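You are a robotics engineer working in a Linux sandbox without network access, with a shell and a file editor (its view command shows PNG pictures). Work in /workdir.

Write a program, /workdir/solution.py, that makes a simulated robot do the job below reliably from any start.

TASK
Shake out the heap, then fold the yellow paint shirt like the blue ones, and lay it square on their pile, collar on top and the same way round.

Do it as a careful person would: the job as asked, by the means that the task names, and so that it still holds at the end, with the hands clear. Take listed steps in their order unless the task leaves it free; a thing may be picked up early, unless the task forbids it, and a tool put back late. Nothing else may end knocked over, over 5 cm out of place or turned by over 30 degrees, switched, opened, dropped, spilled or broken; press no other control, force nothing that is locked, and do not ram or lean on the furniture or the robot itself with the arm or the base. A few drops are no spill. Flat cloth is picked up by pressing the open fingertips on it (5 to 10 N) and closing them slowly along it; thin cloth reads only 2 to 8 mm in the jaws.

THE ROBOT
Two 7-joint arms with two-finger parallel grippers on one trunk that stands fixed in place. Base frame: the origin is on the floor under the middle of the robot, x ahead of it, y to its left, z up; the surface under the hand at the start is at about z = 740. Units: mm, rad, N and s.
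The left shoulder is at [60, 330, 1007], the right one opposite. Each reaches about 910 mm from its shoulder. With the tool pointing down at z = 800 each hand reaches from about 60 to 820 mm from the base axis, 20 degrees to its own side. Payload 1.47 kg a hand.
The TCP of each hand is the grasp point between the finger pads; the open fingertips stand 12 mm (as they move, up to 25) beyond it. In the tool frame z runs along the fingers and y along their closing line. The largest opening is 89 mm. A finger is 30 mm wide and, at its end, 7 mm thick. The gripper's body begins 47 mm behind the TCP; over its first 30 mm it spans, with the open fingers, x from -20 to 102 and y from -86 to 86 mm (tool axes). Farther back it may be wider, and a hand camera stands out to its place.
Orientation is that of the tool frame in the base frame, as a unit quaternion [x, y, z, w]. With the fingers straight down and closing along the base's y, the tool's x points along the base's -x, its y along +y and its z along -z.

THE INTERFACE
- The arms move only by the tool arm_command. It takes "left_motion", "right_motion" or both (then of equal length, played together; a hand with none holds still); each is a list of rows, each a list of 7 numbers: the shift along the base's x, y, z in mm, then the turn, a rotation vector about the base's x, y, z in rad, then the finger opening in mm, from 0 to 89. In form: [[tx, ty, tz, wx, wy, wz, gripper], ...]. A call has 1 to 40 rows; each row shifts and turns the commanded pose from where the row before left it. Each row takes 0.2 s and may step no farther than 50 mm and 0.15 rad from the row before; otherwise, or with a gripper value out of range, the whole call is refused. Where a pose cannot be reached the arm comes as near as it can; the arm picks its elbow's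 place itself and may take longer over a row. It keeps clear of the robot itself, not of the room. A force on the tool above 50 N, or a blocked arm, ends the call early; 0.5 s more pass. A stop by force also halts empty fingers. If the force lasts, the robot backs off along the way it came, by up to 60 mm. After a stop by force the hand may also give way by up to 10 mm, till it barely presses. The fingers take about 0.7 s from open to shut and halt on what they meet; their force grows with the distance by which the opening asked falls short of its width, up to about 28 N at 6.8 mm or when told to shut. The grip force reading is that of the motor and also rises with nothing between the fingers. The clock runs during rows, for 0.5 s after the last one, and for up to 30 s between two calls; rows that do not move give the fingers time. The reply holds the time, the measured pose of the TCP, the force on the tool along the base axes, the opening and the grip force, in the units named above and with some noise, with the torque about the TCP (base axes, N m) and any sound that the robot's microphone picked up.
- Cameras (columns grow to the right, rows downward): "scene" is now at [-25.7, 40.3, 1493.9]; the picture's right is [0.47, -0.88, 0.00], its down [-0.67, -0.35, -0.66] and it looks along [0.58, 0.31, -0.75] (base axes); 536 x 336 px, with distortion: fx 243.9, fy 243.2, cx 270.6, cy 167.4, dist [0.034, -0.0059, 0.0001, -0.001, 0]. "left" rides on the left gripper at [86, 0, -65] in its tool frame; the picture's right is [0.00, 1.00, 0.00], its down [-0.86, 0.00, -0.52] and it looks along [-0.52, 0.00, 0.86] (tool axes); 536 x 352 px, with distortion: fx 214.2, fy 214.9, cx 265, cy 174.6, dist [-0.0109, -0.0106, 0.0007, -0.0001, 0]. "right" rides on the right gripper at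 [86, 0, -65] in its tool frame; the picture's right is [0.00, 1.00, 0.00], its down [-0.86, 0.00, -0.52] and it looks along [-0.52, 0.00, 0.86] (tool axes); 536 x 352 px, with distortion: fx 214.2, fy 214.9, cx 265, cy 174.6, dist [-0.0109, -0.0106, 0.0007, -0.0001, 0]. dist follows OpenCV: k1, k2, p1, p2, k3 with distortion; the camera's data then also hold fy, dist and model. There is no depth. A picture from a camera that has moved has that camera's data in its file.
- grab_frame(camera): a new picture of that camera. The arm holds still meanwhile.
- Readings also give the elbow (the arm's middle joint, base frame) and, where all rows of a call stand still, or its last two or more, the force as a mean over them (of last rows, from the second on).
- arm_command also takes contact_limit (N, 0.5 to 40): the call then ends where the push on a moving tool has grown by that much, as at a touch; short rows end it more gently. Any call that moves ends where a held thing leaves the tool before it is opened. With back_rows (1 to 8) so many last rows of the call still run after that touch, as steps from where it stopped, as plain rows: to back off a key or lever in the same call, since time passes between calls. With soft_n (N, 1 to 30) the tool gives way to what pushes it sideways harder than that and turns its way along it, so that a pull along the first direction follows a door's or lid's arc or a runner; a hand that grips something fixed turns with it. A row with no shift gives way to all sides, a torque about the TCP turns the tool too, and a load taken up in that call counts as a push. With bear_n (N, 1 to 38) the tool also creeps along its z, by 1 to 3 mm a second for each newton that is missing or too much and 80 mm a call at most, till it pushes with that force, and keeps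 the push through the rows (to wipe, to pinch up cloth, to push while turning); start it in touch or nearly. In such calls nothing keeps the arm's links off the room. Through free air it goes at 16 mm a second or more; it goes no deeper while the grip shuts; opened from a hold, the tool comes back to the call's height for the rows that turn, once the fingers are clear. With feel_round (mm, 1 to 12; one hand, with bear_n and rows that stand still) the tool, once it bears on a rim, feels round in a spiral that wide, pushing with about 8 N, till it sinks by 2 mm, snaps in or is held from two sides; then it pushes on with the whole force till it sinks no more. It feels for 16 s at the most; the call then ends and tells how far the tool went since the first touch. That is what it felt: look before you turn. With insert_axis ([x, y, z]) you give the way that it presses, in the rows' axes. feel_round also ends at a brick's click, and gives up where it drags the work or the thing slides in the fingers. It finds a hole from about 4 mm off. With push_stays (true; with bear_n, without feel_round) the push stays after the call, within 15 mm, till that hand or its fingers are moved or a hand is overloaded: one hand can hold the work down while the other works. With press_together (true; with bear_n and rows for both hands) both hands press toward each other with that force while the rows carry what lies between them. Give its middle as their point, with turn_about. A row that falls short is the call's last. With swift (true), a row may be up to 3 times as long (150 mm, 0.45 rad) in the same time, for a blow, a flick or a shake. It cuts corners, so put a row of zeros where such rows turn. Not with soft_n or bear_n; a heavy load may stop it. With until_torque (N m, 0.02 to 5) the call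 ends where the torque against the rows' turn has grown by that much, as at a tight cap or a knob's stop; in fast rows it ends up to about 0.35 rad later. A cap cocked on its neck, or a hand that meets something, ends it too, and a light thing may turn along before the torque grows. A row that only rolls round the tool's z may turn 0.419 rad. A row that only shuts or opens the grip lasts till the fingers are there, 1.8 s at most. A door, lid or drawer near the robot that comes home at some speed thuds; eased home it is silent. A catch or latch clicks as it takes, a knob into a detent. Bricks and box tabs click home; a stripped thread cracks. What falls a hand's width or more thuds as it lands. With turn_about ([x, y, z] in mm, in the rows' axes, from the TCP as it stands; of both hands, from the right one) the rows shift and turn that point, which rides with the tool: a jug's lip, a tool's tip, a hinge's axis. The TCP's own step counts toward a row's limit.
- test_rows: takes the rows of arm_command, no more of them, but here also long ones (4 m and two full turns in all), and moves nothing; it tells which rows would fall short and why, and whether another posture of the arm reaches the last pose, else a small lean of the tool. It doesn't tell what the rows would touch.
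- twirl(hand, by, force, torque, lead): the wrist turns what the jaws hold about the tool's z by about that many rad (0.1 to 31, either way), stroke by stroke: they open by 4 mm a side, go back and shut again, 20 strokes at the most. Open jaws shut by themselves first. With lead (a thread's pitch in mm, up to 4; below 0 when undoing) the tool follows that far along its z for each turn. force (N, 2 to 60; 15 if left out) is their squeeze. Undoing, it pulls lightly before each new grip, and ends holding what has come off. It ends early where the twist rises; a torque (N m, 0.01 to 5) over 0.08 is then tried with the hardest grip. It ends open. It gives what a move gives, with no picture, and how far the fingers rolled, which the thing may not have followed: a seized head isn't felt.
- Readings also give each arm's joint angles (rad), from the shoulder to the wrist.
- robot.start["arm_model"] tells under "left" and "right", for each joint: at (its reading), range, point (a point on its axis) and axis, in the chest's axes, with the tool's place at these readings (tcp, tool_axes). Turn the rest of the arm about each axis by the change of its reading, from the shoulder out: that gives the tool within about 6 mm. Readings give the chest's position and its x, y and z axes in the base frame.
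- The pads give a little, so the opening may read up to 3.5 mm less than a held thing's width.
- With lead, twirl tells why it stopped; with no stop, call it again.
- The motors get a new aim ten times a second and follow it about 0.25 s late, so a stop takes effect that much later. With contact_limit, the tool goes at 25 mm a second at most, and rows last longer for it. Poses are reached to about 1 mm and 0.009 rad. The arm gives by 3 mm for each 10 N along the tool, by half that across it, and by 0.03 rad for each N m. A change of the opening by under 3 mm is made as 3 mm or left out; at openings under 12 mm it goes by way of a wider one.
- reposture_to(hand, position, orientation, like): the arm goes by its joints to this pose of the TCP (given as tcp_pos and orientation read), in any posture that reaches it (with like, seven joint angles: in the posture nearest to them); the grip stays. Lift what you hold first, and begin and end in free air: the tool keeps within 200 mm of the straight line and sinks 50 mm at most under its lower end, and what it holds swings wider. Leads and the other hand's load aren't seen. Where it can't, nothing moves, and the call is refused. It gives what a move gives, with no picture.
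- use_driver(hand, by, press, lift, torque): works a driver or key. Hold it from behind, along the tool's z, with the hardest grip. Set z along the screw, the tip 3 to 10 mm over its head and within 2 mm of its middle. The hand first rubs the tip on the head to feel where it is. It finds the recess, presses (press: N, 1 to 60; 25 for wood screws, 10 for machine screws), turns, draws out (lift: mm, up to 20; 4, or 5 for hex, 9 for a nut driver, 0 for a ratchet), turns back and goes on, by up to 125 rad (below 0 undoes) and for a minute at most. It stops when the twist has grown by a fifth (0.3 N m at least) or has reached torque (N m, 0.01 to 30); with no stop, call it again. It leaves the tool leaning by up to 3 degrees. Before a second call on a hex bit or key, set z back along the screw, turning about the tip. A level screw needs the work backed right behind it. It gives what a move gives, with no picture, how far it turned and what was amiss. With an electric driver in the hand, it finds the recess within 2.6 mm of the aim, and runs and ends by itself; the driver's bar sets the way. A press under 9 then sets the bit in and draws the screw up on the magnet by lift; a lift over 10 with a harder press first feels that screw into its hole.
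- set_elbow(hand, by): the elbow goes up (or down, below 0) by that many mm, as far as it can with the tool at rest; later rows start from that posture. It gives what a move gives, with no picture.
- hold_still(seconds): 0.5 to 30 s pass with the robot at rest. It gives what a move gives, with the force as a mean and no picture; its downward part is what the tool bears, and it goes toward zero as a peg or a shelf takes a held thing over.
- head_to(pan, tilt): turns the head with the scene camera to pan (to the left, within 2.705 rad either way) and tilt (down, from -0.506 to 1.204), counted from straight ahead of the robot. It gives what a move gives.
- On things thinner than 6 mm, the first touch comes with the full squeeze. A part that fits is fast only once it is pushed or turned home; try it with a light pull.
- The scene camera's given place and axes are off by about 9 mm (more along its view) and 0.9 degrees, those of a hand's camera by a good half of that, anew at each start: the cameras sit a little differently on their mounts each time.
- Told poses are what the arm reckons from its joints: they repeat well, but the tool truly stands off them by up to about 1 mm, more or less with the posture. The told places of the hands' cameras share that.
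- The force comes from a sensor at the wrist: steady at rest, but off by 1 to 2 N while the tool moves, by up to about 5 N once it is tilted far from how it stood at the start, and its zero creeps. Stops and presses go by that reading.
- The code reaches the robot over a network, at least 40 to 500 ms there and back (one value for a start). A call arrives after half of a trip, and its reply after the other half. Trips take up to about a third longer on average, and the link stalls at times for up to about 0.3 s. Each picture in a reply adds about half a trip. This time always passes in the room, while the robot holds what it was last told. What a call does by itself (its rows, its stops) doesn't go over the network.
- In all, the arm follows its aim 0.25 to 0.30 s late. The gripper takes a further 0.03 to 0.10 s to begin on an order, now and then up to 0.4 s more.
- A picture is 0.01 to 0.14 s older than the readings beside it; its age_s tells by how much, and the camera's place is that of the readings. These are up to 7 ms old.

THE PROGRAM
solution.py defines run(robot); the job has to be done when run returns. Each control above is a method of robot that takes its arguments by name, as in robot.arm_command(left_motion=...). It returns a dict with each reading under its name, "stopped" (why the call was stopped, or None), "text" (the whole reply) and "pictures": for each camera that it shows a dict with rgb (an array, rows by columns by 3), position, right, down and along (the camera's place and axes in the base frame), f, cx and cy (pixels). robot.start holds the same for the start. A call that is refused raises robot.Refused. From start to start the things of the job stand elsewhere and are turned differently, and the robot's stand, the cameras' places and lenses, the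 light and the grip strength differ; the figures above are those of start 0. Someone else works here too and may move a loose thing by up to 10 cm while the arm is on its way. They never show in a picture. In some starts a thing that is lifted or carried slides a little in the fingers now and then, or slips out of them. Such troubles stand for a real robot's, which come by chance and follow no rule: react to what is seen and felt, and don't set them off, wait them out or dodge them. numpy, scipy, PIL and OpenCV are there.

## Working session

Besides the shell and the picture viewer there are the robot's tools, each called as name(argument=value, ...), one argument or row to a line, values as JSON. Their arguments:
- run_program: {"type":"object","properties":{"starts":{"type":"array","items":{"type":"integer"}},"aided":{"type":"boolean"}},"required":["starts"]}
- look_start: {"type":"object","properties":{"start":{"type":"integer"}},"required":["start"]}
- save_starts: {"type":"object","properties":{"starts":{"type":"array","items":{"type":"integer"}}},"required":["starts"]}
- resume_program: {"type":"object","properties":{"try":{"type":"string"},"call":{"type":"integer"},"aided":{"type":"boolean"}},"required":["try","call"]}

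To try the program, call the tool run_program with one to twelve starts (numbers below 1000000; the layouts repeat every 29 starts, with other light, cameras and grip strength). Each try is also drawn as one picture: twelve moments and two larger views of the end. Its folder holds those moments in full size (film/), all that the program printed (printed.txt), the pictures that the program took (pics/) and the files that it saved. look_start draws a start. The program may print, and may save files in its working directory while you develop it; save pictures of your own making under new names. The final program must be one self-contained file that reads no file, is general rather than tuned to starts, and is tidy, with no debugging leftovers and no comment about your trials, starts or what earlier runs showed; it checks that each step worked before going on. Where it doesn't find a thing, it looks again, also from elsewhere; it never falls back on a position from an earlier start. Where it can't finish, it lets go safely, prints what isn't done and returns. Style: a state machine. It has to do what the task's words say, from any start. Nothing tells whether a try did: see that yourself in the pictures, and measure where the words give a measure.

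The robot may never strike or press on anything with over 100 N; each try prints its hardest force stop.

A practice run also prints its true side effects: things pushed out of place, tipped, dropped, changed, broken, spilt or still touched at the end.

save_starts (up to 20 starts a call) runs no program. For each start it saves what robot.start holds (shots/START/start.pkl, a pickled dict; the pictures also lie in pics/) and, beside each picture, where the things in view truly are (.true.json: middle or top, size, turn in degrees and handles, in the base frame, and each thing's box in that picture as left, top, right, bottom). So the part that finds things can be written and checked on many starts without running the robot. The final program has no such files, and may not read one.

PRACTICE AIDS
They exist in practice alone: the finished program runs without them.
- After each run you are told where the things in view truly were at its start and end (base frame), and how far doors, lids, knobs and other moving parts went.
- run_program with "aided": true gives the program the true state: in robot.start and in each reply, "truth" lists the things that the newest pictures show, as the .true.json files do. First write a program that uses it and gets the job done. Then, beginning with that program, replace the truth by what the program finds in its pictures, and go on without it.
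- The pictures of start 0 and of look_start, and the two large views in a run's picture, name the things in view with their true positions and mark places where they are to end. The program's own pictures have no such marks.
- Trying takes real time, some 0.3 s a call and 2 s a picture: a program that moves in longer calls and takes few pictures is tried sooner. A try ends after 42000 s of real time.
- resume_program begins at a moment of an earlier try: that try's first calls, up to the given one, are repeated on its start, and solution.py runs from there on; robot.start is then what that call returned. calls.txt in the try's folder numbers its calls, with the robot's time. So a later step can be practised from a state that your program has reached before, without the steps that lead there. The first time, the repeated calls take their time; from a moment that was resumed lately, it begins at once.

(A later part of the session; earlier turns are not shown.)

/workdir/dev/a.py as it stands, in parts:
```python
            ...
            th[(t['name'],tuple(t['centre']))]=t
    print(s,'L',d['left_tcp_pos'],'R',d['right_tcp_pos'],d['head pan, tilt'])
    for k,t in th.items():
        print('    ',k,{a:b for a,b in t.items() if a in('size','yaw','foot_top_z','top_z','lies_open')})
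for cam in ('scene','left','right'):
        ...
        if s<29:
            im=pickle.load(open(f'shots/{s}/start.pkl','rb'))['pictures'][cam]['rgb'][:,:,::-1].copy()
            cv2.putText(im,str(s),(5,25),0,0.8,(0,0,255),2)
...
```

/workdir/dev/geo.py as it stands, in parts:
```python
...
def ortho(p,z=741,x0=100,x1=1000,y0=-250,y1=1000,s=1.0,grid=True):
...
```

View /workdir/dev/v.png

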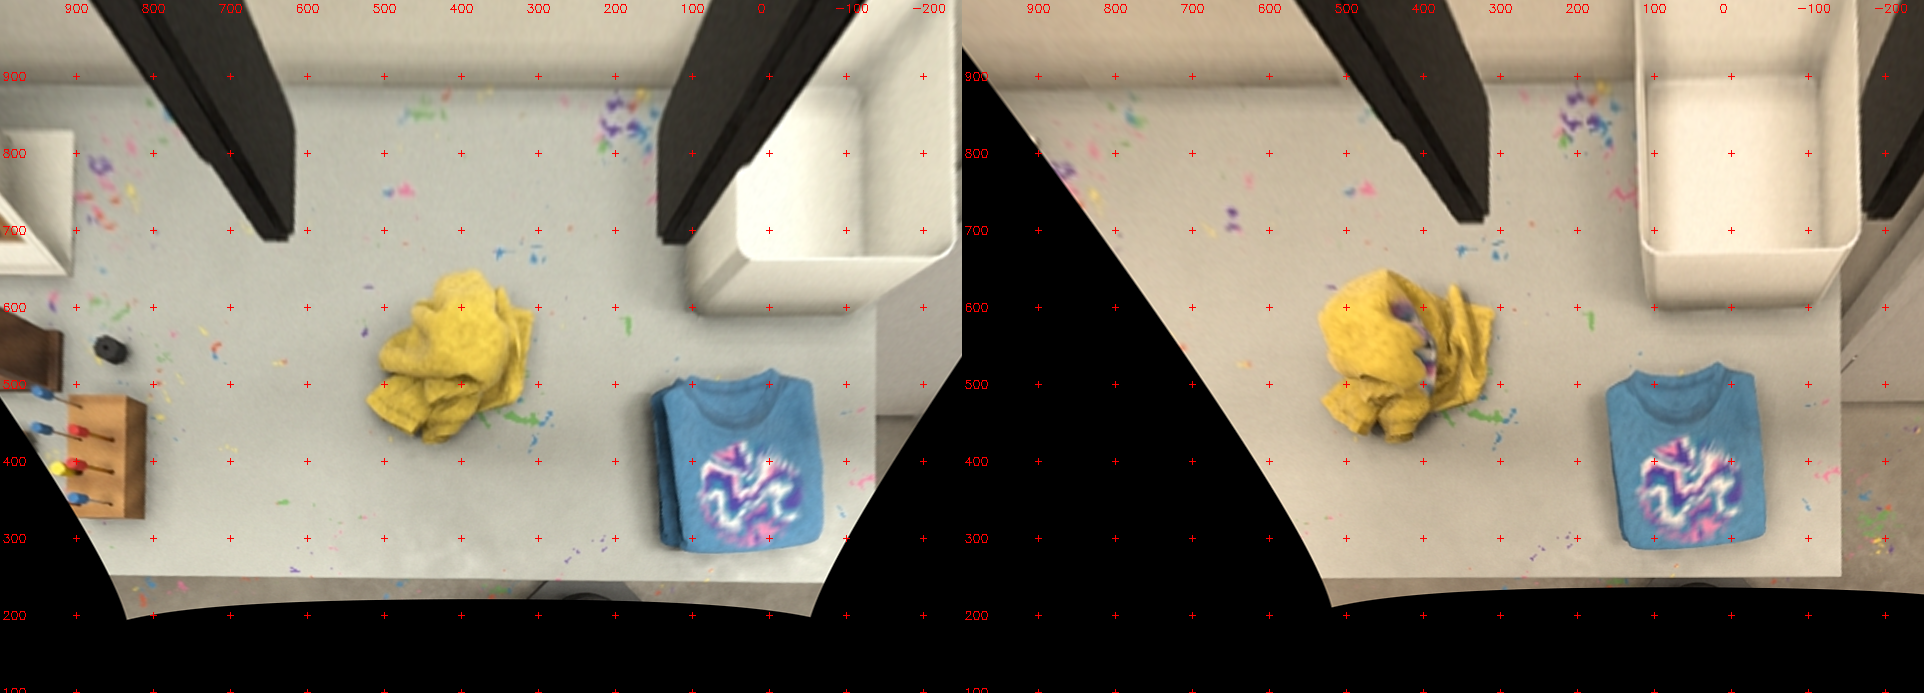

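```bash
cd /workdir
cat > dev/kin.py <<'E'
import numpy as np, pickle
from scipy.spatial.transform import Rotation as Rot
def rodr(a,t):
    K=np.array([[0,-a[2],a[1]],[a[2],0,-a[0]],[-a[1],a[0],0]]); return np.eye(3)+np.sin(t)*K+(1-np.cos(t))*K@K
class Arm:
    def __init__(s,m,chest=(0,0,1007.)):
        s.at=np.array(m['at']); s.rng=np.array(m['range']); s.pt=np.array(m['point'])+chest
        s.ax=np.array(m['axis']); s.ax/=np.linalg.norm(s.ax,axis=1)[:,None]
        s.tcp=np.array(m['tcp'])+chest; s.R0=Rot.from_matrix(np.array(m['tool_axes']).T).as_matrix()
    def fk(s,q):
        R=np.eye(3); t=np.zeros(3); P=[];A=[]
        for i in range(7):
            P.append(R@s.pt[i]+t); A.append(R@s.ax[i])
            Q=rodr(s.ax[i],q[i]-s.at[i]); t=R@(s.pt[i]-Q@s.pt[i])+t; R=R@Q
        return R@s.tcp+t,R@s.R0,np.array(P),np.array(A)
    def ik(s,q,p,R,n=30):
        q=np.array(q,float)
        for _ in range(n):
            t,Q,P,A=s.fk(q)
            e=np.r_[(p-t)/300,Rot.from_matrix(R@Q.T).as_rotvec()]
            if np.abs(e).max()<1e-3: break
            J=np.vstack([np.cross(A,t-P).T/300,A.T])
            for _ in range(3):
                d=J.T@np.linalg.solve(J@J.T+2e-3*np.eye(6),e)
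                hit=((q+d<s.rng[:,0])&(q<=s.rng[:,0]+1e-6))|((q+d>s.rng[:,1])&(q>=s.rng[:,1]-1e-6))
                if not hit.any(): break
                J[:,hit]=0
            d*=min(1,0.3/max(np.abs(d).max(),1e-9))
            q=np.clip(q+d,s.rng[:,0],s.rng[:,1])
        t,Q,P,A=s.fk(q)
        return q,np.linalg.norm(p-t),np.linalg.norm(Rot.from_matrix(R@Q.T).as_rotvec())
def tool(yaw,tilt=0,roll=0):
    """fingers down, leaned by tilt toward heading yaw; camera on the heading side; then roll about z"""
    return (Rot.from_euler('z',yaw)*Rot.from_euler('y',-tilt)*Rot.from_euler('x',np.pi)*Rot.from_euler('z',roll)).as_matrix()
def arms(s=0):
    d=pickle.load(open(f'/workdir/shots/{s}/start.pkl','rb'))
    return {h:Arm(d['arm_model'][h]) for h in('left','right')},d
if __name__=='__main__':
    A,d=arms()
    print(tool(0,0.3).round(2))
    for h,sg in(('right',-1),('left',1)):
        a=A[h]
        for z in (755,850,1000,1200,1400):
            out=[]
            for tilt in (0,20,35,50,70,90,110):
                ok=[]
                q=np.array([0,0,0,1.5,0,1.3,0.])
                for r in list(range(500,1050,10)):
                    q,e,w=a.ik(q,np.array([60+r,330*sg,z]),tool(0,np.radians(tilt)),60)
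                    if e<1 and w<.01: ok.append(r)
                q=np.array([0,0,0,1.5,0,1.3,0.])
                for r in list(range(500,100,-10)):
                    q,e,w=a.ik(q,np.array([60+r,330*sg,z]),tool(0,np.radians(tilt)),60)
                    if e<1 and w<.01: ok.append(r)
                out.append((tilt,min(ok),max(ok)) if ok else (tilt,))
            print(h,z,out)
E
python3 dev/kin.py
```

```text
[[ 0.96 -0.    0.3 ]
 [ 0.   -1.   -0.  ]
 [ 0.3   0.   -0.96]]
right 755 [(0, 180, 720), (20, 210, 800), (35, 260, 840), (50, 310, 860), (70, 110, 860), (90, 110, 810), (110, 110, 710)]
right 850 [(0, 130, 720), (20, 250, 800), (35, 180, 850), (50, 320, 880), (70, 110, 890), (90, 110, 880), (110, 110, 780)]
right 1000 [(0, 110, 680), (20, 110, 770), (35, 110, 830), (50, 110, 880), (70, 110, 900), (90, 430, 890), (110, 110, 840)]
right 1200 [(0, 110, 550), (20, 110, 660), (35, 110, 750), (50, 110, 810), (70, 110, 870), (90, 260, 880), (110, 110, 880)]
right 1400 [(0, 110, 190), (20, 110, 400), (35, 110, 540), (50, 110, 660), (70, 110, 760), (90, 110, 810), (110, 110, 810)]
left 755 [(0, 180, 720), (20, 210, 800), (35, 260, 840), (50, 310, 860), (70, 110, 860), (90, 110, 810), (110, 110, 710)]
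left 850 [(0, 130, 720), (20, 250, 800), (35, 180, 850), (50, 320, 880), (70, 110, 890), (90, 110, 880), (110, 110, 780)]
left 1000 [(0, 110, 680), (20, 110, 770), (35, 110, 830), (50, 110, 880), (70, 110, 900), (90, 430, 890), (110, 110, 840)]
left 1200 [(0, 110, 550), (20, 110, 660), (35, 110, 750), (50, 110, 810), (70, 110, 870), (90, 260, 880), (110, 110, 880)]
left 1400 [(0, 110, 190), (20, 110, 400), (35, 110, 540), (50, 110, 660), (70, 110, 760), (90, 110, 810), (110, 110, 810)]
```

```bash
cd /workdir; cat > dev/lib.py <<'E'
import time, json, os, pickle
import numpy as np
from scipy.spatial.transform import Rotation as Rot
from kin import Arm, tool
D=np.radians
SH={'left':np.array([60.,330.]),'right':np.array([60.,-330.])}
HANDS=('left','right')
def heading(h,p):
    d=np.array(p[:2])-SH[h]; return np.arctan2(d[1],d[0])
class Bot:
    """state of a hand: [x,y,z,yaw,tilt,roll,grip]"""
    def __init__(s,robot,state=None):
        s.robot=robot; s.r=robot.start; s.truth=s.r.get('truth'); s.n=0; s.t0=time.time(); s.log=[]
        s.s={}
        for h in HANDS:
            p=s.r[h+'_tcp_pos']; j7=s.r[h+'_joint angles'][6]*(1 if h=='left' else -1)
            R=Rot.from_quat(s.r[h+'_orientation']).as_matrix()
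            a=np.arctan2(R[1,0],R[0,0]); want=heading(h,p)+j7
            a+=2*np.pi*np.round((want-a)/2/np.pi)
            s.s[h]=np.array([*p,a,0,0,89.])
        if state: s.s={h:np.array(state[h],float) for h in HANDS}
    def shirt(s):
        return [t for t in s.truth if 'yellow' in t['name']][0]
    def pile(s):
        return max([t for t in s.robot.start['truth'] if 'folded' in t['name']],key=lambda t:t['centre'][2])
    def note(s,tag,r):
        s.n+=1
        if r.get('truth') and any('yellow' in t['name'] for t in r['truth']): s.truth=r['truth']
        if 'clock' in r:
            s.r=r
            print(f"[{s.n}] {tag} real {time.time()-s.t0:.0f} clock {r['clock']} stop {r['stopped']}")
            for h in HANDS:
                print('     ',h[0],r[h+'_tcp_pos'],'err %.1f'%np.linalg.norm(r[h+'_tcp_pos']-s.s[h][:3]),'F',r[h+'_wrist_force'],'w',r[h+'_width'],r[h+'_grip_force'],'q',np.round(r[h+'_joint angles'],2).tolist())
        else: print(f"[{s.n}] {tag} real {time.time()-s.t0:.0f}")
        if s.truth and 'clock' in r:
            try:
                t=s.shirt(); print('      own',np.array(t['own_corners']).astype(int).tolist(),'neck',t['neck'],'open',t['lies_open'],'top',t['top_z'],flush=True)
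            except IndexError: pass
        s.log.append({'n':s.n,'tag':tag,'state':{h:s.s[h].tolist() for h in HANDS},'truth':s.truth,'clock':s.r['clock']})
        json.dump(s.log,open('log.json','w'))
    def W(s,h,p=None,yaw=None,tilt=None,roll=None,g=None,base=None,dp=None):
        w=(s.s[h] if base is None else base).copy()
        if p is not None: w[:3]=p
        if dp is not None: w[:3]+=dp
        for i,v in ((3,yaw),(4,tilt),(5,roll),(6,g)):
            if v is not None: w[i]=v
        return w
    def go(s,tag,*legs,step=48,turn=0.145,**kw):
        """legs: dicts with left / right waypoints and optionally n (rows at least), step"""
        used=[h for h in HANDS if any(h in l for l in legs)]
        if kw.get('swift'): turn=0.43 if turn==0.145 else turn
        cur={h:s.s[h].copy() for h in used}; path={h:[] for h in used}
        for l in legs:
            n=l.get('n',1); st=l.get('step',step)
            while True:
                seg={h:[cur[h]+(l.get(h,cur[h])-cur[h])*k/n for k in range(n+1)] for h in used}
                if all(np.linalg.norm(b[:3]-a[:3])<=st and Rot.from_matrix(tool(*b[3:6])@tool(*a[3:6]).T).magnitude()<=turn for h in used for a,b in zip(seg[h],seg[h][1:])): break
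                n+=1
            for h in used:
                for w in seg[h][1:]:
                    if not l.get('slow_grip'): w[6]=l.get(h,cur[h])[6]
                    path[h].append(w)
                cur[h]=path[h][-1].copy()
        N=len(path[used[0]])
        for i in range(0,N,40):
            args={}
            for h in used:
                rows=[]; a=s.s[h]
                for b in path[h][i:i+40]:
                    rows.append([*map(float,b[:3]-a[:3]),*map(float,Rot.from_matrix(tool(*b[3:6])@tool(*a[3:6]).T).as_rotvec()),float(np.clip(b[6],0,89))]); a=b
                # take up the drift between the reckoned and the measured pose
                dp=s.s[h][:3]-s.r[h+'_tcp_pos']; dw=Rot.from_matrix(tool(*s.s[h][3:6])@Rot.from_quat(s.r[h+'_orientation']).as_matrix().T).as_rotvec()
                if not kw.get('bear_n') and np.abs(np.array(rows)[:,:6]).max()>0:
                    lim=3 if kw.get('swift') else 1
                    for row in rows:
                        k=len(rows)
                        t=np.array(row[:3])+dp/k; w=np.array(row[3:6])+dw/k
                        t*=min(1,49.9*lim/max(np.linalg.norm(t),1e-9)); w*=min(1,0.1499*lim/max(np.linalg.norm(w),1e-9))
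                        row[:6]=[*map(float,t),*map(float,w)]
                args[h+'_motion']=rows; s.s[h]=a.copy()
            r=s.robot.arm_command(**args,**kw)
            s.note(tag,r)
            if r['stopped'] or kw.get('bear_n'):
                for h in used: s.s[h][:3]=r[h+'_tcp_pos']
            if r['stopped']: print(r['text'][:300]); break
        return r
    def pic(s,cam):
        r=s.robot.grab_frame(camera=cam); s.note('pic '+cam,r); return r['pictures'][cam]
    def head(s,pan,tilt):
        r=s.robot.head_to(pan=pan,tilt=tilt); s.note('head',r)
class Fake:
    """kinematic stand-in for checking reach"""
    class Refused(Exception): pass
    def __init__(s,start,truths=None):
        s.start=pickle.load(open(f'/workdir/shots/{start}/start.pkl','rb'))
        th={}
        for c in('scene','left','right'):
            for t in json.load(open(f'/workdir/shots/{start}/pics/000_{c}.true.json'))['things']: th[(t['name'],tuple(t['centre']))]=t
        s.start['truth']=list(th.values())
        s.a={h:Arm(s.start['arm_model'][h]) for h in HANDS}; s.q={h:s.a[h].at.copy() for h in HANDS}; s.clock=0; s.g={h:89 for h in HANDS}
    def reply(s):
        r={'clock':round(s.clock,1),'stopped':None,'text':'','pictures':{}}
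        for h in HANDS:
            p,R,_,_=s.a[h].fk(s.q[h]); r[h+'_tcp_pos']=p.round(1).tolist(); r[h+'_orientation']=Rot.from_matrix(R).as_quat().tolist()
            r[h+'_wrist_force']=[0,0,0]; r[h+'_width']=max(4,s.g[h]); r[h+'_grip_force']=0; r[h+'_joint angles']=s.q[h].tolist()
        return r
    def arm_command(s,left_motion=None,right_motion=None,**kw):
        for h,rows in(('left',left_motion),('right',right_motion)):
            if rows is None: continue
            assert len(rows)<=40; n=len(rows)
            p,R,_,_=s.a[h].fk(s.q[h])
            for i,row in enumerate(rows):
                k=3 if kw.get('swift') else 1
                assert np.linalg.norm(row[:3])<=50*k and np.linalg.norm(row[3:6])<=.15*k
                p=p+row[:3]; R=Rot.from_rotvec(row[3:6]).as_matrix()@R; q0=s.q[h]
                s.q[h],e,w=s.a[h].ik(s.q[h],p,R); s.g[h]=row[6]
                P=s.a[h].fk(s.q[h])[2]
                if e>2 or w>.02 or np.abs(s.q[h]-q0).max()>.4*k or P[3:,2].min()<810: print('   !!!',h,i,p.round(),round(e),round(w,2),s.q[h].round(2),'jump %.2f'%np.abs(s.q[h]-q0).max(),'low',P[3:,2].min().round())
        s.clock+=n*.2+.8
        return s.reply()
    def grab_frame(s,camera):
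        s.clock+=.35; return {'pictures':{camera:s.start['pictures'][camera]}}
    def head_to(s,**k): s.clock+=1; return s.reply()
    def hold_still(s,seconds): s.clock+=seconds+.3; return s.reply()
E
cat > solution.py <<'E'
import sys; sys.path.insert(0,'/workdir/dev')
from lib import *

def run(robot):
    b=Bot(robot); L,R='left','right'; W=b.W
    fake=isinstance(robot,Fake)
    c=np.array(b.shirt()['centre'])
    dx=round((c[0]-525)/50)*50; dy=round((c[1]-420)/50)*50
    hang=np.array([470+dx/2,330+dy/2])
    hr=heading(R,hang)
    # turn cameras outward; left over the heap
    b.go('over',{L:W(L,[c[0],c[1],900],yaw=0,g=60),R:W(R,[330,-20,1000],yaw=hr,tilt=D(60))},swift=True,step=70,turn=.35)
    b.go('grab',{L:W(L,[c[0],c[1],812]),'step':30},{L:W(L,[c[0],c[1],812],g=0),'n':5})
    b.go('lift',{L:W(L,[c[0],c[1],1050])},{L:W(L,[*hang,1330],yaw=D(-10),tilt=D(45))},swift=True,step=80)
    up=b.s[L].copy(); dn=W(L,dp=[0,0,-110])
    b.go('shake',{L:dn},{L:dn},{L:up},{L:up},{L:dn},{L:dn},{L:up},{L:up,'n':3},swift=True,step=140)
    b.pic('scene')
    own=np.array(b.shirt()['own_corners'])
    if fake: own=np.array([[*hang,950.]])
    T=own[np.argmin(own[:,2])]
    hr=heading(R,T); e=np.array([np.cos(hr),np.sin(hr),0])
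    b.go('pre',{R:W(R,T+[0,0,25]-150*e,yaw=hr,tilt=D(80))},swift=True,step=70,turn=.25)
    b.pic('right')
    if not fake:
        own=np.array(b.shirt()['own_corners']); T=own[np.argmin(own[:,2])]
    G=T+[0,0,25]+3*e
    b.go('take',{R:W(R,G),'step':40},{R:W(R,G,g=0),'n':5})
    if b.r['right_width']<1 : print('missed'); return
    # swap
    look=W(L,[430+dx/2,620+dy/2,1100],yaw=D(-60),tilt=D(60),g=89)
    b.go('swap',{L:W(L,g=89),'n':3},{L:look,R:W(R,[hang[0]-40,hang[1]-130,1150],tilt=D(65))},{R:W(R,[hang[0]-40,hang[1]-100,1380],tilt=D(75))},{R:W(R,[hang[0]-40,hang[1]-100,1380],tilt=D(75)),'n':3},swift=True,step=70,turn=.25)
    b.pic('scene'); b.pic('left')
    # lay the lowest point on the table
    top=b.s[R][:3].copy()
    b.go('touch',{R:W(R,[hang[0],hang[1],1300])},{R:W(R,[hang[0]-40,hang[1]-130,1150],tilt=D(60))},{R:W(R,[hang[0]-80,hang[1]-300,1000],tilt=D(50)),L:W(L,[hang[0]+20,hang[1]+100,960],yaw=D(60),tilt=0)},swift=True,step=55,turn=.3)
    b.pic('left')
    own=np.array(b.shirt()['own_corners'])
    if fake: own=np.array([[*hang,742.]])
    T=own[np.argmax(np.linalg.norm(own-b.s[R][:3],axis=1))]
    d=T[:2]-np.array(b.shirt()['centre'][:2]); d/=np.linalg.norm(d); yaw=np.arctan2(d[1],d[0])
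    if fake: yaw=1.2
    G=np.r_[T[:2]-22*d,775]
    b.go('above',{L:W(L,G+[0,0,30],yaw=yaw,g=55)},{L:W(L,G)},swift=True,step=60,turn=.25)
    b.go('press',{L:W(L,dp=[0,0,-30]),'n':6},contact_limit=4)
    b.go('pinch',{L:W(L,g=0),'n':8,'slow_grip':1},{L:W(L,g=0),'n':2},bear_n=6)
    b.go('raise',{L:W(L,dp=[0,0,100])},{L:W(L,[450+dx/2,480+dy/2,1180],yaw=D(90),tilt=0),R:W(R,[450+dx/2,20+dy/2,1180],tilt=D(50))},swift=True,step=70,turn=.25)
    if b.r['left_width']<1: print('missed'); b.pic('scene'); return
    b.go('stretch',{L:W(L,dp=[0,160,0]),'n':16},contact_limit=3)
    b.pic('scene')
    yl,yr=b.s[L][1],b.s[R][1]
    sh=150+dy/2-yr
    b.go('lay',{L:W(L,[560+dx/2,yl+sh,1100]),R:W(R,[560+dx/2,yr+sh,1100])},{L:W(L,[450+dx/2,yl+sh,950]),R:W(R,[450+dx/2,yr+sh,950],tilt=D(30))},{L:W(L,[300+dx,yl+sh,820]),R:W(R,[300+dx,yr+sh,820],tilt=D(20))},step=48)
    b.go('let go',{L:W(L,g=89),R:W(R,g=89),'n':3},{L:W(L,[520+dx,380+dy,1130],yaw=0,tilt=D(31),g=89),R:W(R,[350,0,1050],g=89)},swift=True,step=80,turn=.3)
    b.pic('left')
if __name__=='__main__':
    import os; os.chdir('/tmp'); run(Fake(int(sys.argv[1])))
E
python3 solution.py 0 | grep -v own | cut -c1-170
```

```text
[1] over real 0 clock 2.6 stop None
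      l [528.1, 428.9, 900.0] err 0.1 F [0, 0, 0] w 60.0 0 q [-0.69, 0.12, 0.5, 2.12, -0.07, 0.92, -0.16]
      r [329.9, -20.1, 999.9] err 0.2 F [0, 0, 0] w 89.0 0 q [0.68, -0.62, 0.29, 2.77, 2.05, 0.19, -1.96]
[2] grab real 0 clock 5.0 stop None
      l [528.0, 429.0, 812.0] err 0.0 F [0, 0, 0] w 4 0 q [-0.66, 0.29, 0.46, 2.2, -0.2, 0.69, -0.06]
      r [329.9, -20.1, 999.9] err 0.2 F [0, 0, 0] w 89.0 0 q [0.68, -0.62, 0.29, 2.77, 2.05, 0.19, -1.96]
[3] lift real 0 clock 7.2 stop None
      l [470.0, 330.0, 1330.0] err 0.0 F [0, 0, 0] w 4 0 q [-0.66, -0.64, 0.29, 1.84, 0.58, 1.23, -0.54]
      r [329.9, -20.1, 999.9] err 0.2 F [0, 0, 0] w 89.0 0 q [0.68, -0.62, 0.29, 2.77, 2.05, 0.19, -1.96]
[4] shake real 0 clock 10.0 stop None
      l [470.0, 330.0, 1330.0] err 0.0 F [0, 0, 0] w 4 0 q [-0.66, -0.64, 0.29, 1.84, 0.58, 1.23, -0.54]
      r [329.9, -20.1, 999.9] err 0.2 F [0, 0, 0] w 89.0 0 q [0.68, -0.62, 0.29, 2.77, 2.05, 0.19, -1.96]
[5] pic scene real 0
[6] pre real 0 clock 11.9 stop None
      l [470.0, 330.0, 1330.0] err 0.0 F [0, 0, 0] w 4 0 q [-0.66, -0.64, 0.29, 1.84, 0.58, 1.23, -0.54]
      r [390.8, 202.6, 975.0] err 0.1 F [0, 0, 0] w 89.0 0 q [-0.98, -0.44, 1.96, 2.2, 3.04, 0.65, -2.66]
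[7] pic right real 0
[8] take real 0 clock 14.9 stop None
      l [470.0, 330.0, 1330.0] err 0.0 F [0, 0, 0] w 4 0 q [-0.66, -0.64, 0.29, 1.84, 0.58, 1.23, -0.54]
      r [471.6, 332.5, 975.0] err 0.1 F [0, 0, 0] w 4 0 q [-1.45, -0.87, 2.26, 1.51, 2.93, 0.44, -2.33]
[9] swap real 0 clock 18.9 stop None
      l [429.9, 619.7, 1099.7] err 0.4 F [0, 0, 0] w 89.0 0 q [-0.52, 0.33, -0.72, 1.56, 1.02, 2.03, -2.21]
      r [429.8, 230.0, 1379.9] err 0.2 F [0, 0, 0] w 4 0 q [-1.5, -0.08, 2.47, 1.52, 0.24, 0.26, -0.2]
[10] pic scene real 0
[11] pic left real 0
[12] touch real 0 clock 23.4 stop None
      l [490.0, 430.0, 960.1] err 0.1 F [0, 0, 0] w 89.0 0 q [-0.68, -0.09, 0.44, 2.16, 0.04, 1.07, 0.78]
      r [390.0, 30.0, 1000.0] err 0.0 F [0, 0, 0] w 4 0 q [-1.71, 0.37, 2.53, 2.69, 0.1, -0.1, -0.37]
[13] pic left real 0
[14] above real 0 clock 25.4 stop None
      l [481.1, 349.0, 775.0] err 0.0 F [0, 0, 0] w 89.0 0 q [-0.58, 0.24, 0.51, 2.42, -0.23, 0.52, 1.17]
      r [390.0, 30.0, 1000.0] err 0.0 F [0, 0, 0] w 4 0 q [-1.71, 0.37, 2.53, 2.69, 0.1, -0.1, -0.37]
[15] press real 0 clock 27.4 stop None
      l [481.1, 349.0, 745.0] err 0.0 F [0, 0, 0] w 89.0 0 q [-0.54, 0.33, 0.45, 2.42, -0.33, 0.45, 1.25]
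      r [390.0, 30.0, 1000.0] err 0.0 F [0, 0, 0] w 4 0 q [-1.71, 0.37, 2.53, 2.69, 0.1, -0.1, -0.37]
[16] pinch real 0 clock 30.2 stop None
      l [481.1, 349.0, 745.0] err 0.0 F [0, 0, 0] w 4 0 q [-0.54, 0.33, 0.45, 2.42, -0.33, 0.45, 1.25]
      r [390.0, 30.0, 1000.0] err 0.0 F [0, 0, 0] w 4 0 q [-1.71, 0.37, 2.53, 2.69, 0.1, -0.1, -0.37]
[17] raise real 0 clock 32.6 stop None
      l [449.9, 480.0, 1179.9] err 0.1 F [0, 0, 0] w 4 0 q [-0.88, -0.15, 0.45, 1.57, 0.07, 1.71, 1.14]
      r [450.0, 20.0, 1180.0] err 0.0 F [0, 0, 0] w 4 0 q [-1.88, 0.44, 2.63, 2.21, 0.06, 0.48, -0.35]
[18] stretch real 0 clock 36.6 stop None
      l [449.9, 640.0, 1179.8] err 0.2 F [0, 0, 0] w 4 0 q [-0.97, 0.17, 0.36, 1.22, -0.06, 1.76, 0.94]
      r [450.0, 20.0, 1180.0] err 0.0 F [0, 0, 0] w 4 0 q [-1.88, 0.44, 2.63, 2.21, 0.06, 0.48, -0.35]
[19] pic scene real 0
   !!! left 2 [ 532.  737. 1120.] 4 0.01 [-0.74  0.84  0.15  0.35 -0.12  1.95  0.88] jump 0.51 low 1163.0
   !!! left 3 [ 560.  770. 1100.] 25 0.03 [-0.73  0.9   0.05  0.35 -0.04  1.87  0.86] jump 0.10 low 1148.0
   !!! left 5 [ 505.  770. 1025.] 13 0.04 [-0.78  1.19  0.05 -0.05 -0.05  2.04  0.79] jump 0.23 low 1067.0
   !!! left 6 [477. 770. 987.] 32 0.09 [-0.81  1.24  0.05 -0.05 -0.05  2.05  0.76] jump 0.05 low 1053.0
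   !!! left 7 [450. 770. 950.] 50 0.14 [-0.84  1.29  0.05 -0.05 -0.06  2.04  0.73] jump 0.05 low 1037.0
   !!! left 8 [420. 770. 924.] 66 0.19 [-0.88  1.33  0.06 -0.05 -0.06  2.05  0.69] jump 0.04 low 1027.0
   !!! left 9 [390. 770. 898.] 81 0.23 [-0.92  1.37  0.07 -0.05 -0.07  2.06  0.64] jump 0.04 low 1015.0
   !!! left 10 [360. 770. 872.] 94 0.27 [-0.97  1.41  0.08 -0.05 -0.08  2.05  0.6 ] jump 0.04 low 1003.0
   !!! left 11 [330. 770. 846.] 107 0.3 [-1.01  1.45  0.09 -0.05 -0.09  2.04  0.55] jump 0.05 low 990.0
   !!! left 12 [300. 770. 820.] 118 0.33 [-1.06  1.5   0.11 -0.05 -0.11  2.03  0.5 ] jump 0.05 low 976.0
[20] lay real 0 clock 40.3 stop None
      l [355.8, 872.3, 836.3] err 117.7 F [0, 0, 0] w 4 0 q [-1.06, 1.5, 0.11, -0.05, -0.11, 2.03, 0.5]
      r [300.0, 150.0, 820.0] err 0.0 F [0, 0, 0] w 4 0 q [-1.16, -0.44, 2.32, 2.24, 0.78, 0.33, -0.46]
   !!! left 0 [350. 862. 835.] 12 0.03 [-1.06  1.5   0.11 -0.05 -0.11  2.03  0.5 ] jump 0.00 low 976.0
   !!! left 1 [345. 852. 833.] 24 0.07 [-1.06  1.5   0.11 -0.05 -0.11  2.03  0.5 ] jump 0.00 low 976.0
   !!! left 2 [339. 842. 831.] 35 0.1 [-1.06  1.5   0.12 -0.05 -0.12  2.03  0.5 ] jump 0.01 low 976.0
   !!! left 3 [365. 776. 874.] 72 0.2 [-0.94  1.41  0.1  -0.05 -0.16  2.11  0.39] jump 0.13 low 1001.0
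   !!! left 4 [391. 710. 917.] 103 0.28 [-0.8   1.32  0.11 -0.05 -0.2   2.17  0.3 ] jump 0.14 low 1030.0
   !!! left 5 [417. 644. 959.] 128 0.34 [-0.65  1.21  0.13 -0.05 -0.26  2.22  0.21] jump 0.15 low 1061.0
   !!! left 6 [ 442.  578. 1002.] 144 0.38 [-0.48  1.1   0.18 -0.05 -0.33  2.25  0.14] jump 0.16 low 1093.0
   !!! left 7 [ 468.  512. 1045.] 150 0.4 [-0.31  1.    0.25 -0.05 -0.42  2.26  0.07] jump 0.17 low 1122.0
   !!! left 8 [ 494.  446. 1087.] 148 0.39 [-0.14  0.91  0.34 -0.05 -0.52  2.24  0.  ] jump 0.17 low 1148.0
   !!! left 9 [ 520.  380. 1130.] 139 0.38 [ 0.01  0.84  0.44 -0.05 -0.61  2.18 -0.07] jump 0.15 low 1167.0
[21] let go real 1 clock 43.1 stop None
      l [617.6, 382.6, 1228.9] err 139.0 F [0, 0, 0] w 89.0 0 q [0.01, 0.84, 0.44, -0.05, -0.61, 2.18, -0.07]
      r [350.0, -0.0, 1050.0] err 0.0 F [0, 0, 0] w 89.0 0 q [-0.0, -0.53, 0.68, 2.28, 0.53, 1.0, -0.57]
[22] pic left real 1
```

```bash
cd /workdir; python3 - <<'E'
s=open('dev/lib.py').read()
s=s.replace("from kin import Arm, tool\n","""from kin import Arm
def tool(spin,lx=0,ly=0):
    return (Rot.from_rotvec([ly,-lx,0])*Rot.from_euler('z',spin)*Rot.from_euler('x',np.pi)).as_matrix()
def auto_lean(h,p,toward=None,span=618):
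    d=np.array(p[:2])-SH[h]; e=d/np.linalg.norm(d) if toward is None else np.array([np.cos(toward),np.sin(toward)])
    best=None
    for t in np.radians(np.arange(0,90,2)):
        z=np.r_[np.sin(t)*e,-np.cos(t)]; f=np.array(p)-247*z-np.r_[SH[h],1007]
        perp=np.linalg.norm(f-(f@z)*z); dist=np.hypot(perp-76,f@z)
        if dist<=span: return t*e
        if best is None or dist<best[0]: best=(dist,t)
    return best[1]*e
""")
s=s.replace('''    def W(s,h,p=None,yaw=None,tilt=None,roll=None,g=None,base=None,dp=None):
        w=(s.s[h] if base is None else base).copy()
        if p is not None: w[:3]=p
        if dp is not None: w[:3]+=dp
        for i,v in ((3,yaw),(4,tilt),(5,roll),(6,g)):
            if v is not None: w[i]=v
        return w
''','''    def W(s,h,p=None,spin=None,lean=None,g=None,base=None,dp=None,toward=None):
        w=(s.s[h] if base is None else base).copy()
        if p is not None: w[:3]=p
        if dp is not None: w[:3]+=dp
        if spin is not None: w[3]=spin
        if g is not None: w[6]=g
        if lean is not None: w[4:6]=lean
        elif p is not None: w[4:6]=auto_lean(h,w[:3],toward)
        return w
''').replace("[x,y,z,yaw,tilt,roll,grip]","[x,y,z,spin,leanx,leany,grip]")
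open('dev/lib.py','w').write(s)
E
cat > solution.py <<'E'
import sys; sys.path.insert(0,'/workdir/dev')
from lib import *
L,R='left','right'
def unit(a): return np.array([np.cos(a),np.sin(a)])
def pinch(b,h,xy,spin,g=50,toward=None,**other):
    W=b.W
    G=W(h,[*xy,772],spin=spin,g=g,toward=toward)
    b.go('above',{h:W(h,base=G,dp=[0,0,50]),**other},{h:G},swift=True,step=70,turn=.3)
    b.go('press',{h:W(h,dp=[0,0,-26]),'n':5},contact_limit=4)
    b.go('pinch',{h:W(h,g=0),'n':7,'slow_grip':1},{h:W(h,g=0),'n':2},bear_n=6)
def tail(b,h,fake,xy):
    own=np.array(b.shirt()['own_corners']); c=np.array(b.shirt()['centre'])
    T=own[np.argmax(np.linalg.norm(own-b.s[h][:3],axis=1))]
    d=T[:2]-c[:2]; d/=np.linalg.norm(d)
    if fake: T=np.array(xy); d=unit(-1.4)
    return T[:2],d
def run(robot):
    b=Bot(robot); W=b.W
    fake=isinstance(robot,Fake)
    c=np.array(b.shirt()['centre'])
    dx=round((c[0]-525)/50)*50; dy=round((c[1]-420)/50)*50
    P0=np.array([430+dx*.7,max(270+dy,b.pile()['centre'][1]+200)])
    b.go('over',{L:W(L,[c[0],c[1],900],spin=0,g=60),R:W(R,[400,30,1000],spin=D(60))},swift=True,step=70,turn=.35)
    b.go('grab',{L:W(L,[c[0],c[1],812]),'step':30},{L:W(L,[c[0],c[1],812],g=0),'n':5})
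    up=W(L,[*P0+[20,50],1280]); dn=W(L,base=up,dp=[0,0,-110])
    b.go('lift shake',{L:W(L,[c[0],c[1],1050])},{L:up},{L:up},{L:dn},{L:dn},{L:up},{L:up},{L:dn},{L:dn},{L:up},{L:up},swift=True,step=120)
    b.pic('scene')
    hang=1280-min(p[2] for p in b.shirt()['own_corners']) if not fake else 350
    b.go('lay',{L:W(L,[*P0,735+hang])},{L:W(L,[*P0+[30,hang*.4],740+hang*.55])},{L:W(L,[*P0+[60,hang*.95],800]),R:W(R,[*P0+[-60,-120],960],spin=D(70),lean=D(25)*unit(D(60)))},swift=True,step=60)
    b.pic('right')
    T,d=tail(b,L,fake,P0)
    spin=np.arctan2(-d[1],-d[0]); spin=np.clip(spin,D(20),D(100))
    pinch(b,R,T-22*d,spin,toward=spin,left=W(L,g=89,dp=[0,0,20]))
    up=W(R,[*P0+[0,20],1390],spin=D(60)); dn=W(R,base=up,dp=[0,0,-110])
    look=W(L,[430+dx/2,620+dy/2,1100],spin=D(-60),lean=D(55)*unit(D(-60)))
    b.go('lift shake',{L:W(L,dp=[0,0,150]),R:W(R,dp=[0,0,100])},{L:look,R:up},{R:up},{R:dn},{R:dn},{R:up},{R:up,'n':3},swift=True,step=110,turn=.3)
    b.pic('scene'); b.pic('left')
    if b.r['right_width']<.8: print('missed'); return
    b.go('touch',{R:W(R,[*P0+[0,40],1300])},{R:W(R,[*P0+[-20,-110],1130])},{R:W(R,[*P0+[-40,-280],980]),L:W(L,[*P0+[40,120],960],spin=D(70))},swift=True,step=60,turn=.3)
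    b.pic('left')
    T,d=tail(b,R,fake,P0)
    if fake: d=-d
    pinch(b,L,T-22*d,np.arctan2(d[1],d[0]))
    b.go('raise',{L:W(L,dp=[0,0,100])},{L:W(L,[450+dx/2,520+dy,1170],spin=D(90)),R:W(R,[450+dx/2,60+dy,1170],spin=D(90))},swift=True,step=70,turn=.25)
    if b.r['left_width']<.8: print('missed'); b.pic('scene'); return
    b.go('stretch',{L:W(L,dp=[0,70,0]),R:W(R,dp=[0,-70,0]),'n':10},contact_limit=3)
    b.pic('scene')
    span=b.s[L][1]-b.s[R][1]-8; yr=200+dy; yl=yr+span
    b.go('lay',{L:W(L,[600+dx/2,yl,1100]),R:W(R,[600+dx/2,yr,1100])},{L:W(L,[480+dx/2,yl,950]),R:W(R,[480+dx/2,yr,950])},{L:W(L,[300+dx,yl,830]),R:W(R,[300+dx,yr,830])},step=48)
    b.go('let go',{L:W(L,g=89),R:W(R,g=89),'n':3},{L:W(L,dp=[0,0,100],g=89),R:W(R,dp=[0,0,100],g=89)},{L:W(L,[560+dx,450+dy,1130],spin=0,lean=[D(31),0],g=89),R:W(R,[350,0,1050],g=89)},swift=True,step=80,turn=.3)
    b.pic('left')
if __name__=='__main__':
    import os; os.chdir('/tmp'); run(Fake(int(sys.argv[1])))
E
python3 solution.py 0 | grep -v own | cut -c1-170; for s in 24 6 2; do python3 solution.py $s | grep '!!!'; done
```

```text
[1] over real 0 clock 2.6 stop None
      l [528.1, 428.9, 900.0] err 0.1 F [0, 0, 0] w 60.0 0 q [-0.69, 0.12, 0.5, 2.12, -0.07, 0.92, -0.16]
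      r [400.0, 29.8, 999.9] err 0.2 F [0, 0, 0] w 89.0 0 q [0.8, 0.06, 0.02, 1.87, 0.0, 1.21, -0.23]
[2] grab real 0 clock 5.0 stop None
      l [528.0, 429.0, 812.0] err 0.0 F [0, 0, 0] w 4 0 q [-0.66, 0.29, 0.46, 2.2, -0.2, 0.69, -0.06]
      r [400.0, 29.8, 999.9] err 0.2 F [0, 0, 0] w 89.0 0 q [0.8, 0.06, 0.02, 1.87, 0.0, 1.21, -0.23]
[3] lift shake real 0 clock 8.6 stop None
      l [450.0, 320.0, 1280.0] err 0.0 F [0, 0, 0] w 4 0 q [-0.77, -0.04, 0.76, 1.12, 0.03, 2.05, 0.0]
      r [400.0, 29.8, 999.9] err 0.2 F [0, 0, 0] w 89.0 0 q [0.8, 0.06, 0.02, 1.87, 0.0, 1.21, -0.23]
[4] pic scene real 0
[5] lay real 0 clock 12.2 stop None
      l [490.0, 602.4, 800.0] err 0.1 F [0, 0, 0] w 4 0 q [-1.05, 0.42, 0.5, 2.07, -0.3, 0.72, -0.35]
      r [370.0, 150.0, 960.0] err 0.0 F [0, 0, 0] w 89.0 0 q [0.89, 0.09, 0.11, 2.13, 0.03, 0.49, -0.25]
[6] pic right real 0
[7] above real 0 clock 14.1 stop None
      l [489.9, 602.4, 820.0] err 0.1 F [0, 0, 0] w 89.0 0 q [-1.06, 0.38, 0.52, 2.06, -0.27, 0.76, -0.37]
      r [426.2, 291.6, 772.0] err 0.1 F [0, 0, 0] w 50.0 0 q [0.91, 1.04, 0.17, 1.06, -0.04, 0.92, -0.73]
[8] press real 0 clock 15.9 stop None
      l [489.9, 602.4, 820.0] err 0.1 F [0, 0, 0] w 89.0 0 q [-1.06, 0.38, 0.52, 2.06, -0.27, 0.76, -0.37]
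      r [426.3, 291.7, 746.0] err 0.0 F [0, 0, 0] w 50.0 0 q [0.91, 1.09, 0.17, 1.05, -0.04, 0.88, -0.74]
[9] pinch real 0 clock 18.5 stop None
      l [489.9, 602.4, 820.0] err 0.1 F [0, 0, 0] w 89.0 0 q [-1.06, 0.38, 0.52, 2.06, -0.27, 0.76, -0.37]
      r [426.3, 291.7, 746.0] err 0.0 F [0, 0, 0] w 4 0 q [0.91, 1.09, 0.17, 1.05, -0.04, 0.88, -0.74]
[10] lift shake real 0 clock 22.1 stop None
      l [429.9, 620.0, 1099.9] err 0.1 F [0, 0, 0] w 89.0 0 q [-1.56, 0.26, 0.57, 1.6, 0.71, 1.77, -2.03]
      r [429.9, 289.9, 1389.9] err 0.2 F [0, 0, 0] w 4 0 q [0.98, 0.33, 0.07, 1.04, -0.04, 0.59, 0.01]
[11] pic scene real 0
[12] pic left real 0
[13] touch real 0 clock 26.6 stop None
      l [469.9, 390.0, 960.1] err 0.1 F [0, 0, 0] w 89.0 0 q [-1.5, -0.55, 1.18, 2.22, 0.54, 1.2, 0.63]
      r [390.0, -10.0, 980.0] err 0.0 F [0, 0, 0] w 4 0 q [0.79, -0.04, -0.02, 2.05, -0.0, 1.13, -0.28]
[14] pic left real 0
[15] above real 0 clock 28.6 stop None
      l [433.7, 248.3, 771.9] err 0.1 F [0, 0, 0] w 50.0 0 q [-1.47, -0.77, 1.75, 2.48, 1.1, 0.87, 1.18]
      r [390.0, -10.0, 980.0] err 0.0 F [0, 0, 0] w 4 0 q [0.79, -0.04, -0.02, 2.05, -0.0, 1.13, -0.28]
[16] press real 0 clock 30.4 stop None
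      l [433.7, 248.3, 746.0] err 0.0 F [0, 0, 0] w 50.0 0 q [-1.55, -0.79, 1.86, 2.47, 1.18, 0.83, 1.14]
      r [390.0, -10.0, 980.0] err 0.0 F [0, 0, 0] w 4 0 q [0.79, -0.04, -0.02, 2.05, -0.0, 1.13, -0.28]
[17] pinch real 0 clock 33.0 stop None
      l [433.7, 248.3, 746.0] err 0.0 F [0, 0, 0] w 4 0 q [-1.55, -0.79, 1.86, 2.47, 1.18, 0.83, 1.14]
      r [390.0, -10.0, 980.0] err 0.0 F [0, 0, 0] w 4 0 q [0.79, -0.04, -0.02, 2.05, -0.0, 1.13, -0.28]
[18] raise real 0 clock 35.6 stop None
      l [450.0, 520.0, 1170.0] err 0.0 F [0, 0, 0] w 4 0 q [-1.59, -0.19, 0.99, 1.55, 0.16, 1.69, 0.98]
      r [450.0, 59.9, 1169.9] err 0.1 F [0, 0, 0] w 4 0 q [0.79, 0.3, -0.0, 1.09, 0.0, 1.69, -0.79]
[19] stretch real 0 clock 38.4 stop None
      l [449.9, 590.1, 1169.9] err 0.2 F [0, 0, 0] w 4 0 q [-1.59, 0.06, 1.06, 1.42, -0.06, 1.69, 1.03]
      r [449.9, -9.9, 1170.0] err 0.1 F [0, 0, 0] w 4 0 q [0.72, 0.1, -0.04, 1.36, 0.01, 1.62, -0.89]
[20] pic scene real 0
[21] lay real 0 clock 42.7 stop None
      l [300.0, 791.9, 830.0] err 0.1 F [0, 0, 0] w 4 0 q [-1.91, 0.52, 0.89, 1.99, -0.53, 0.88, 0.84]
      r [300.0, 199.9, 830.0] err 0.1 F [0, 0, 0] w 4 0 q [1.11, 0.52, 0.05, 1.73, -0.03, 0.88, -0.41]
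[22] let go real 0 clock 45.7 stop None
      l [559.9, 450.0, 1130.1] err 0.1 F [0, 0, 0] w 89.0 0 q [-1.54, -0.56, 0.96, 2.0, 0.83, 1.09, -0.8]
      r [350.0, 0.0, 1050.0] err 0.0 F [0, 0, 0] w 89.0 0 q [0.93, -0.14, -0.07, 1.95, -0.01, 1.33, -0.71]
[23] pic left real 0
```

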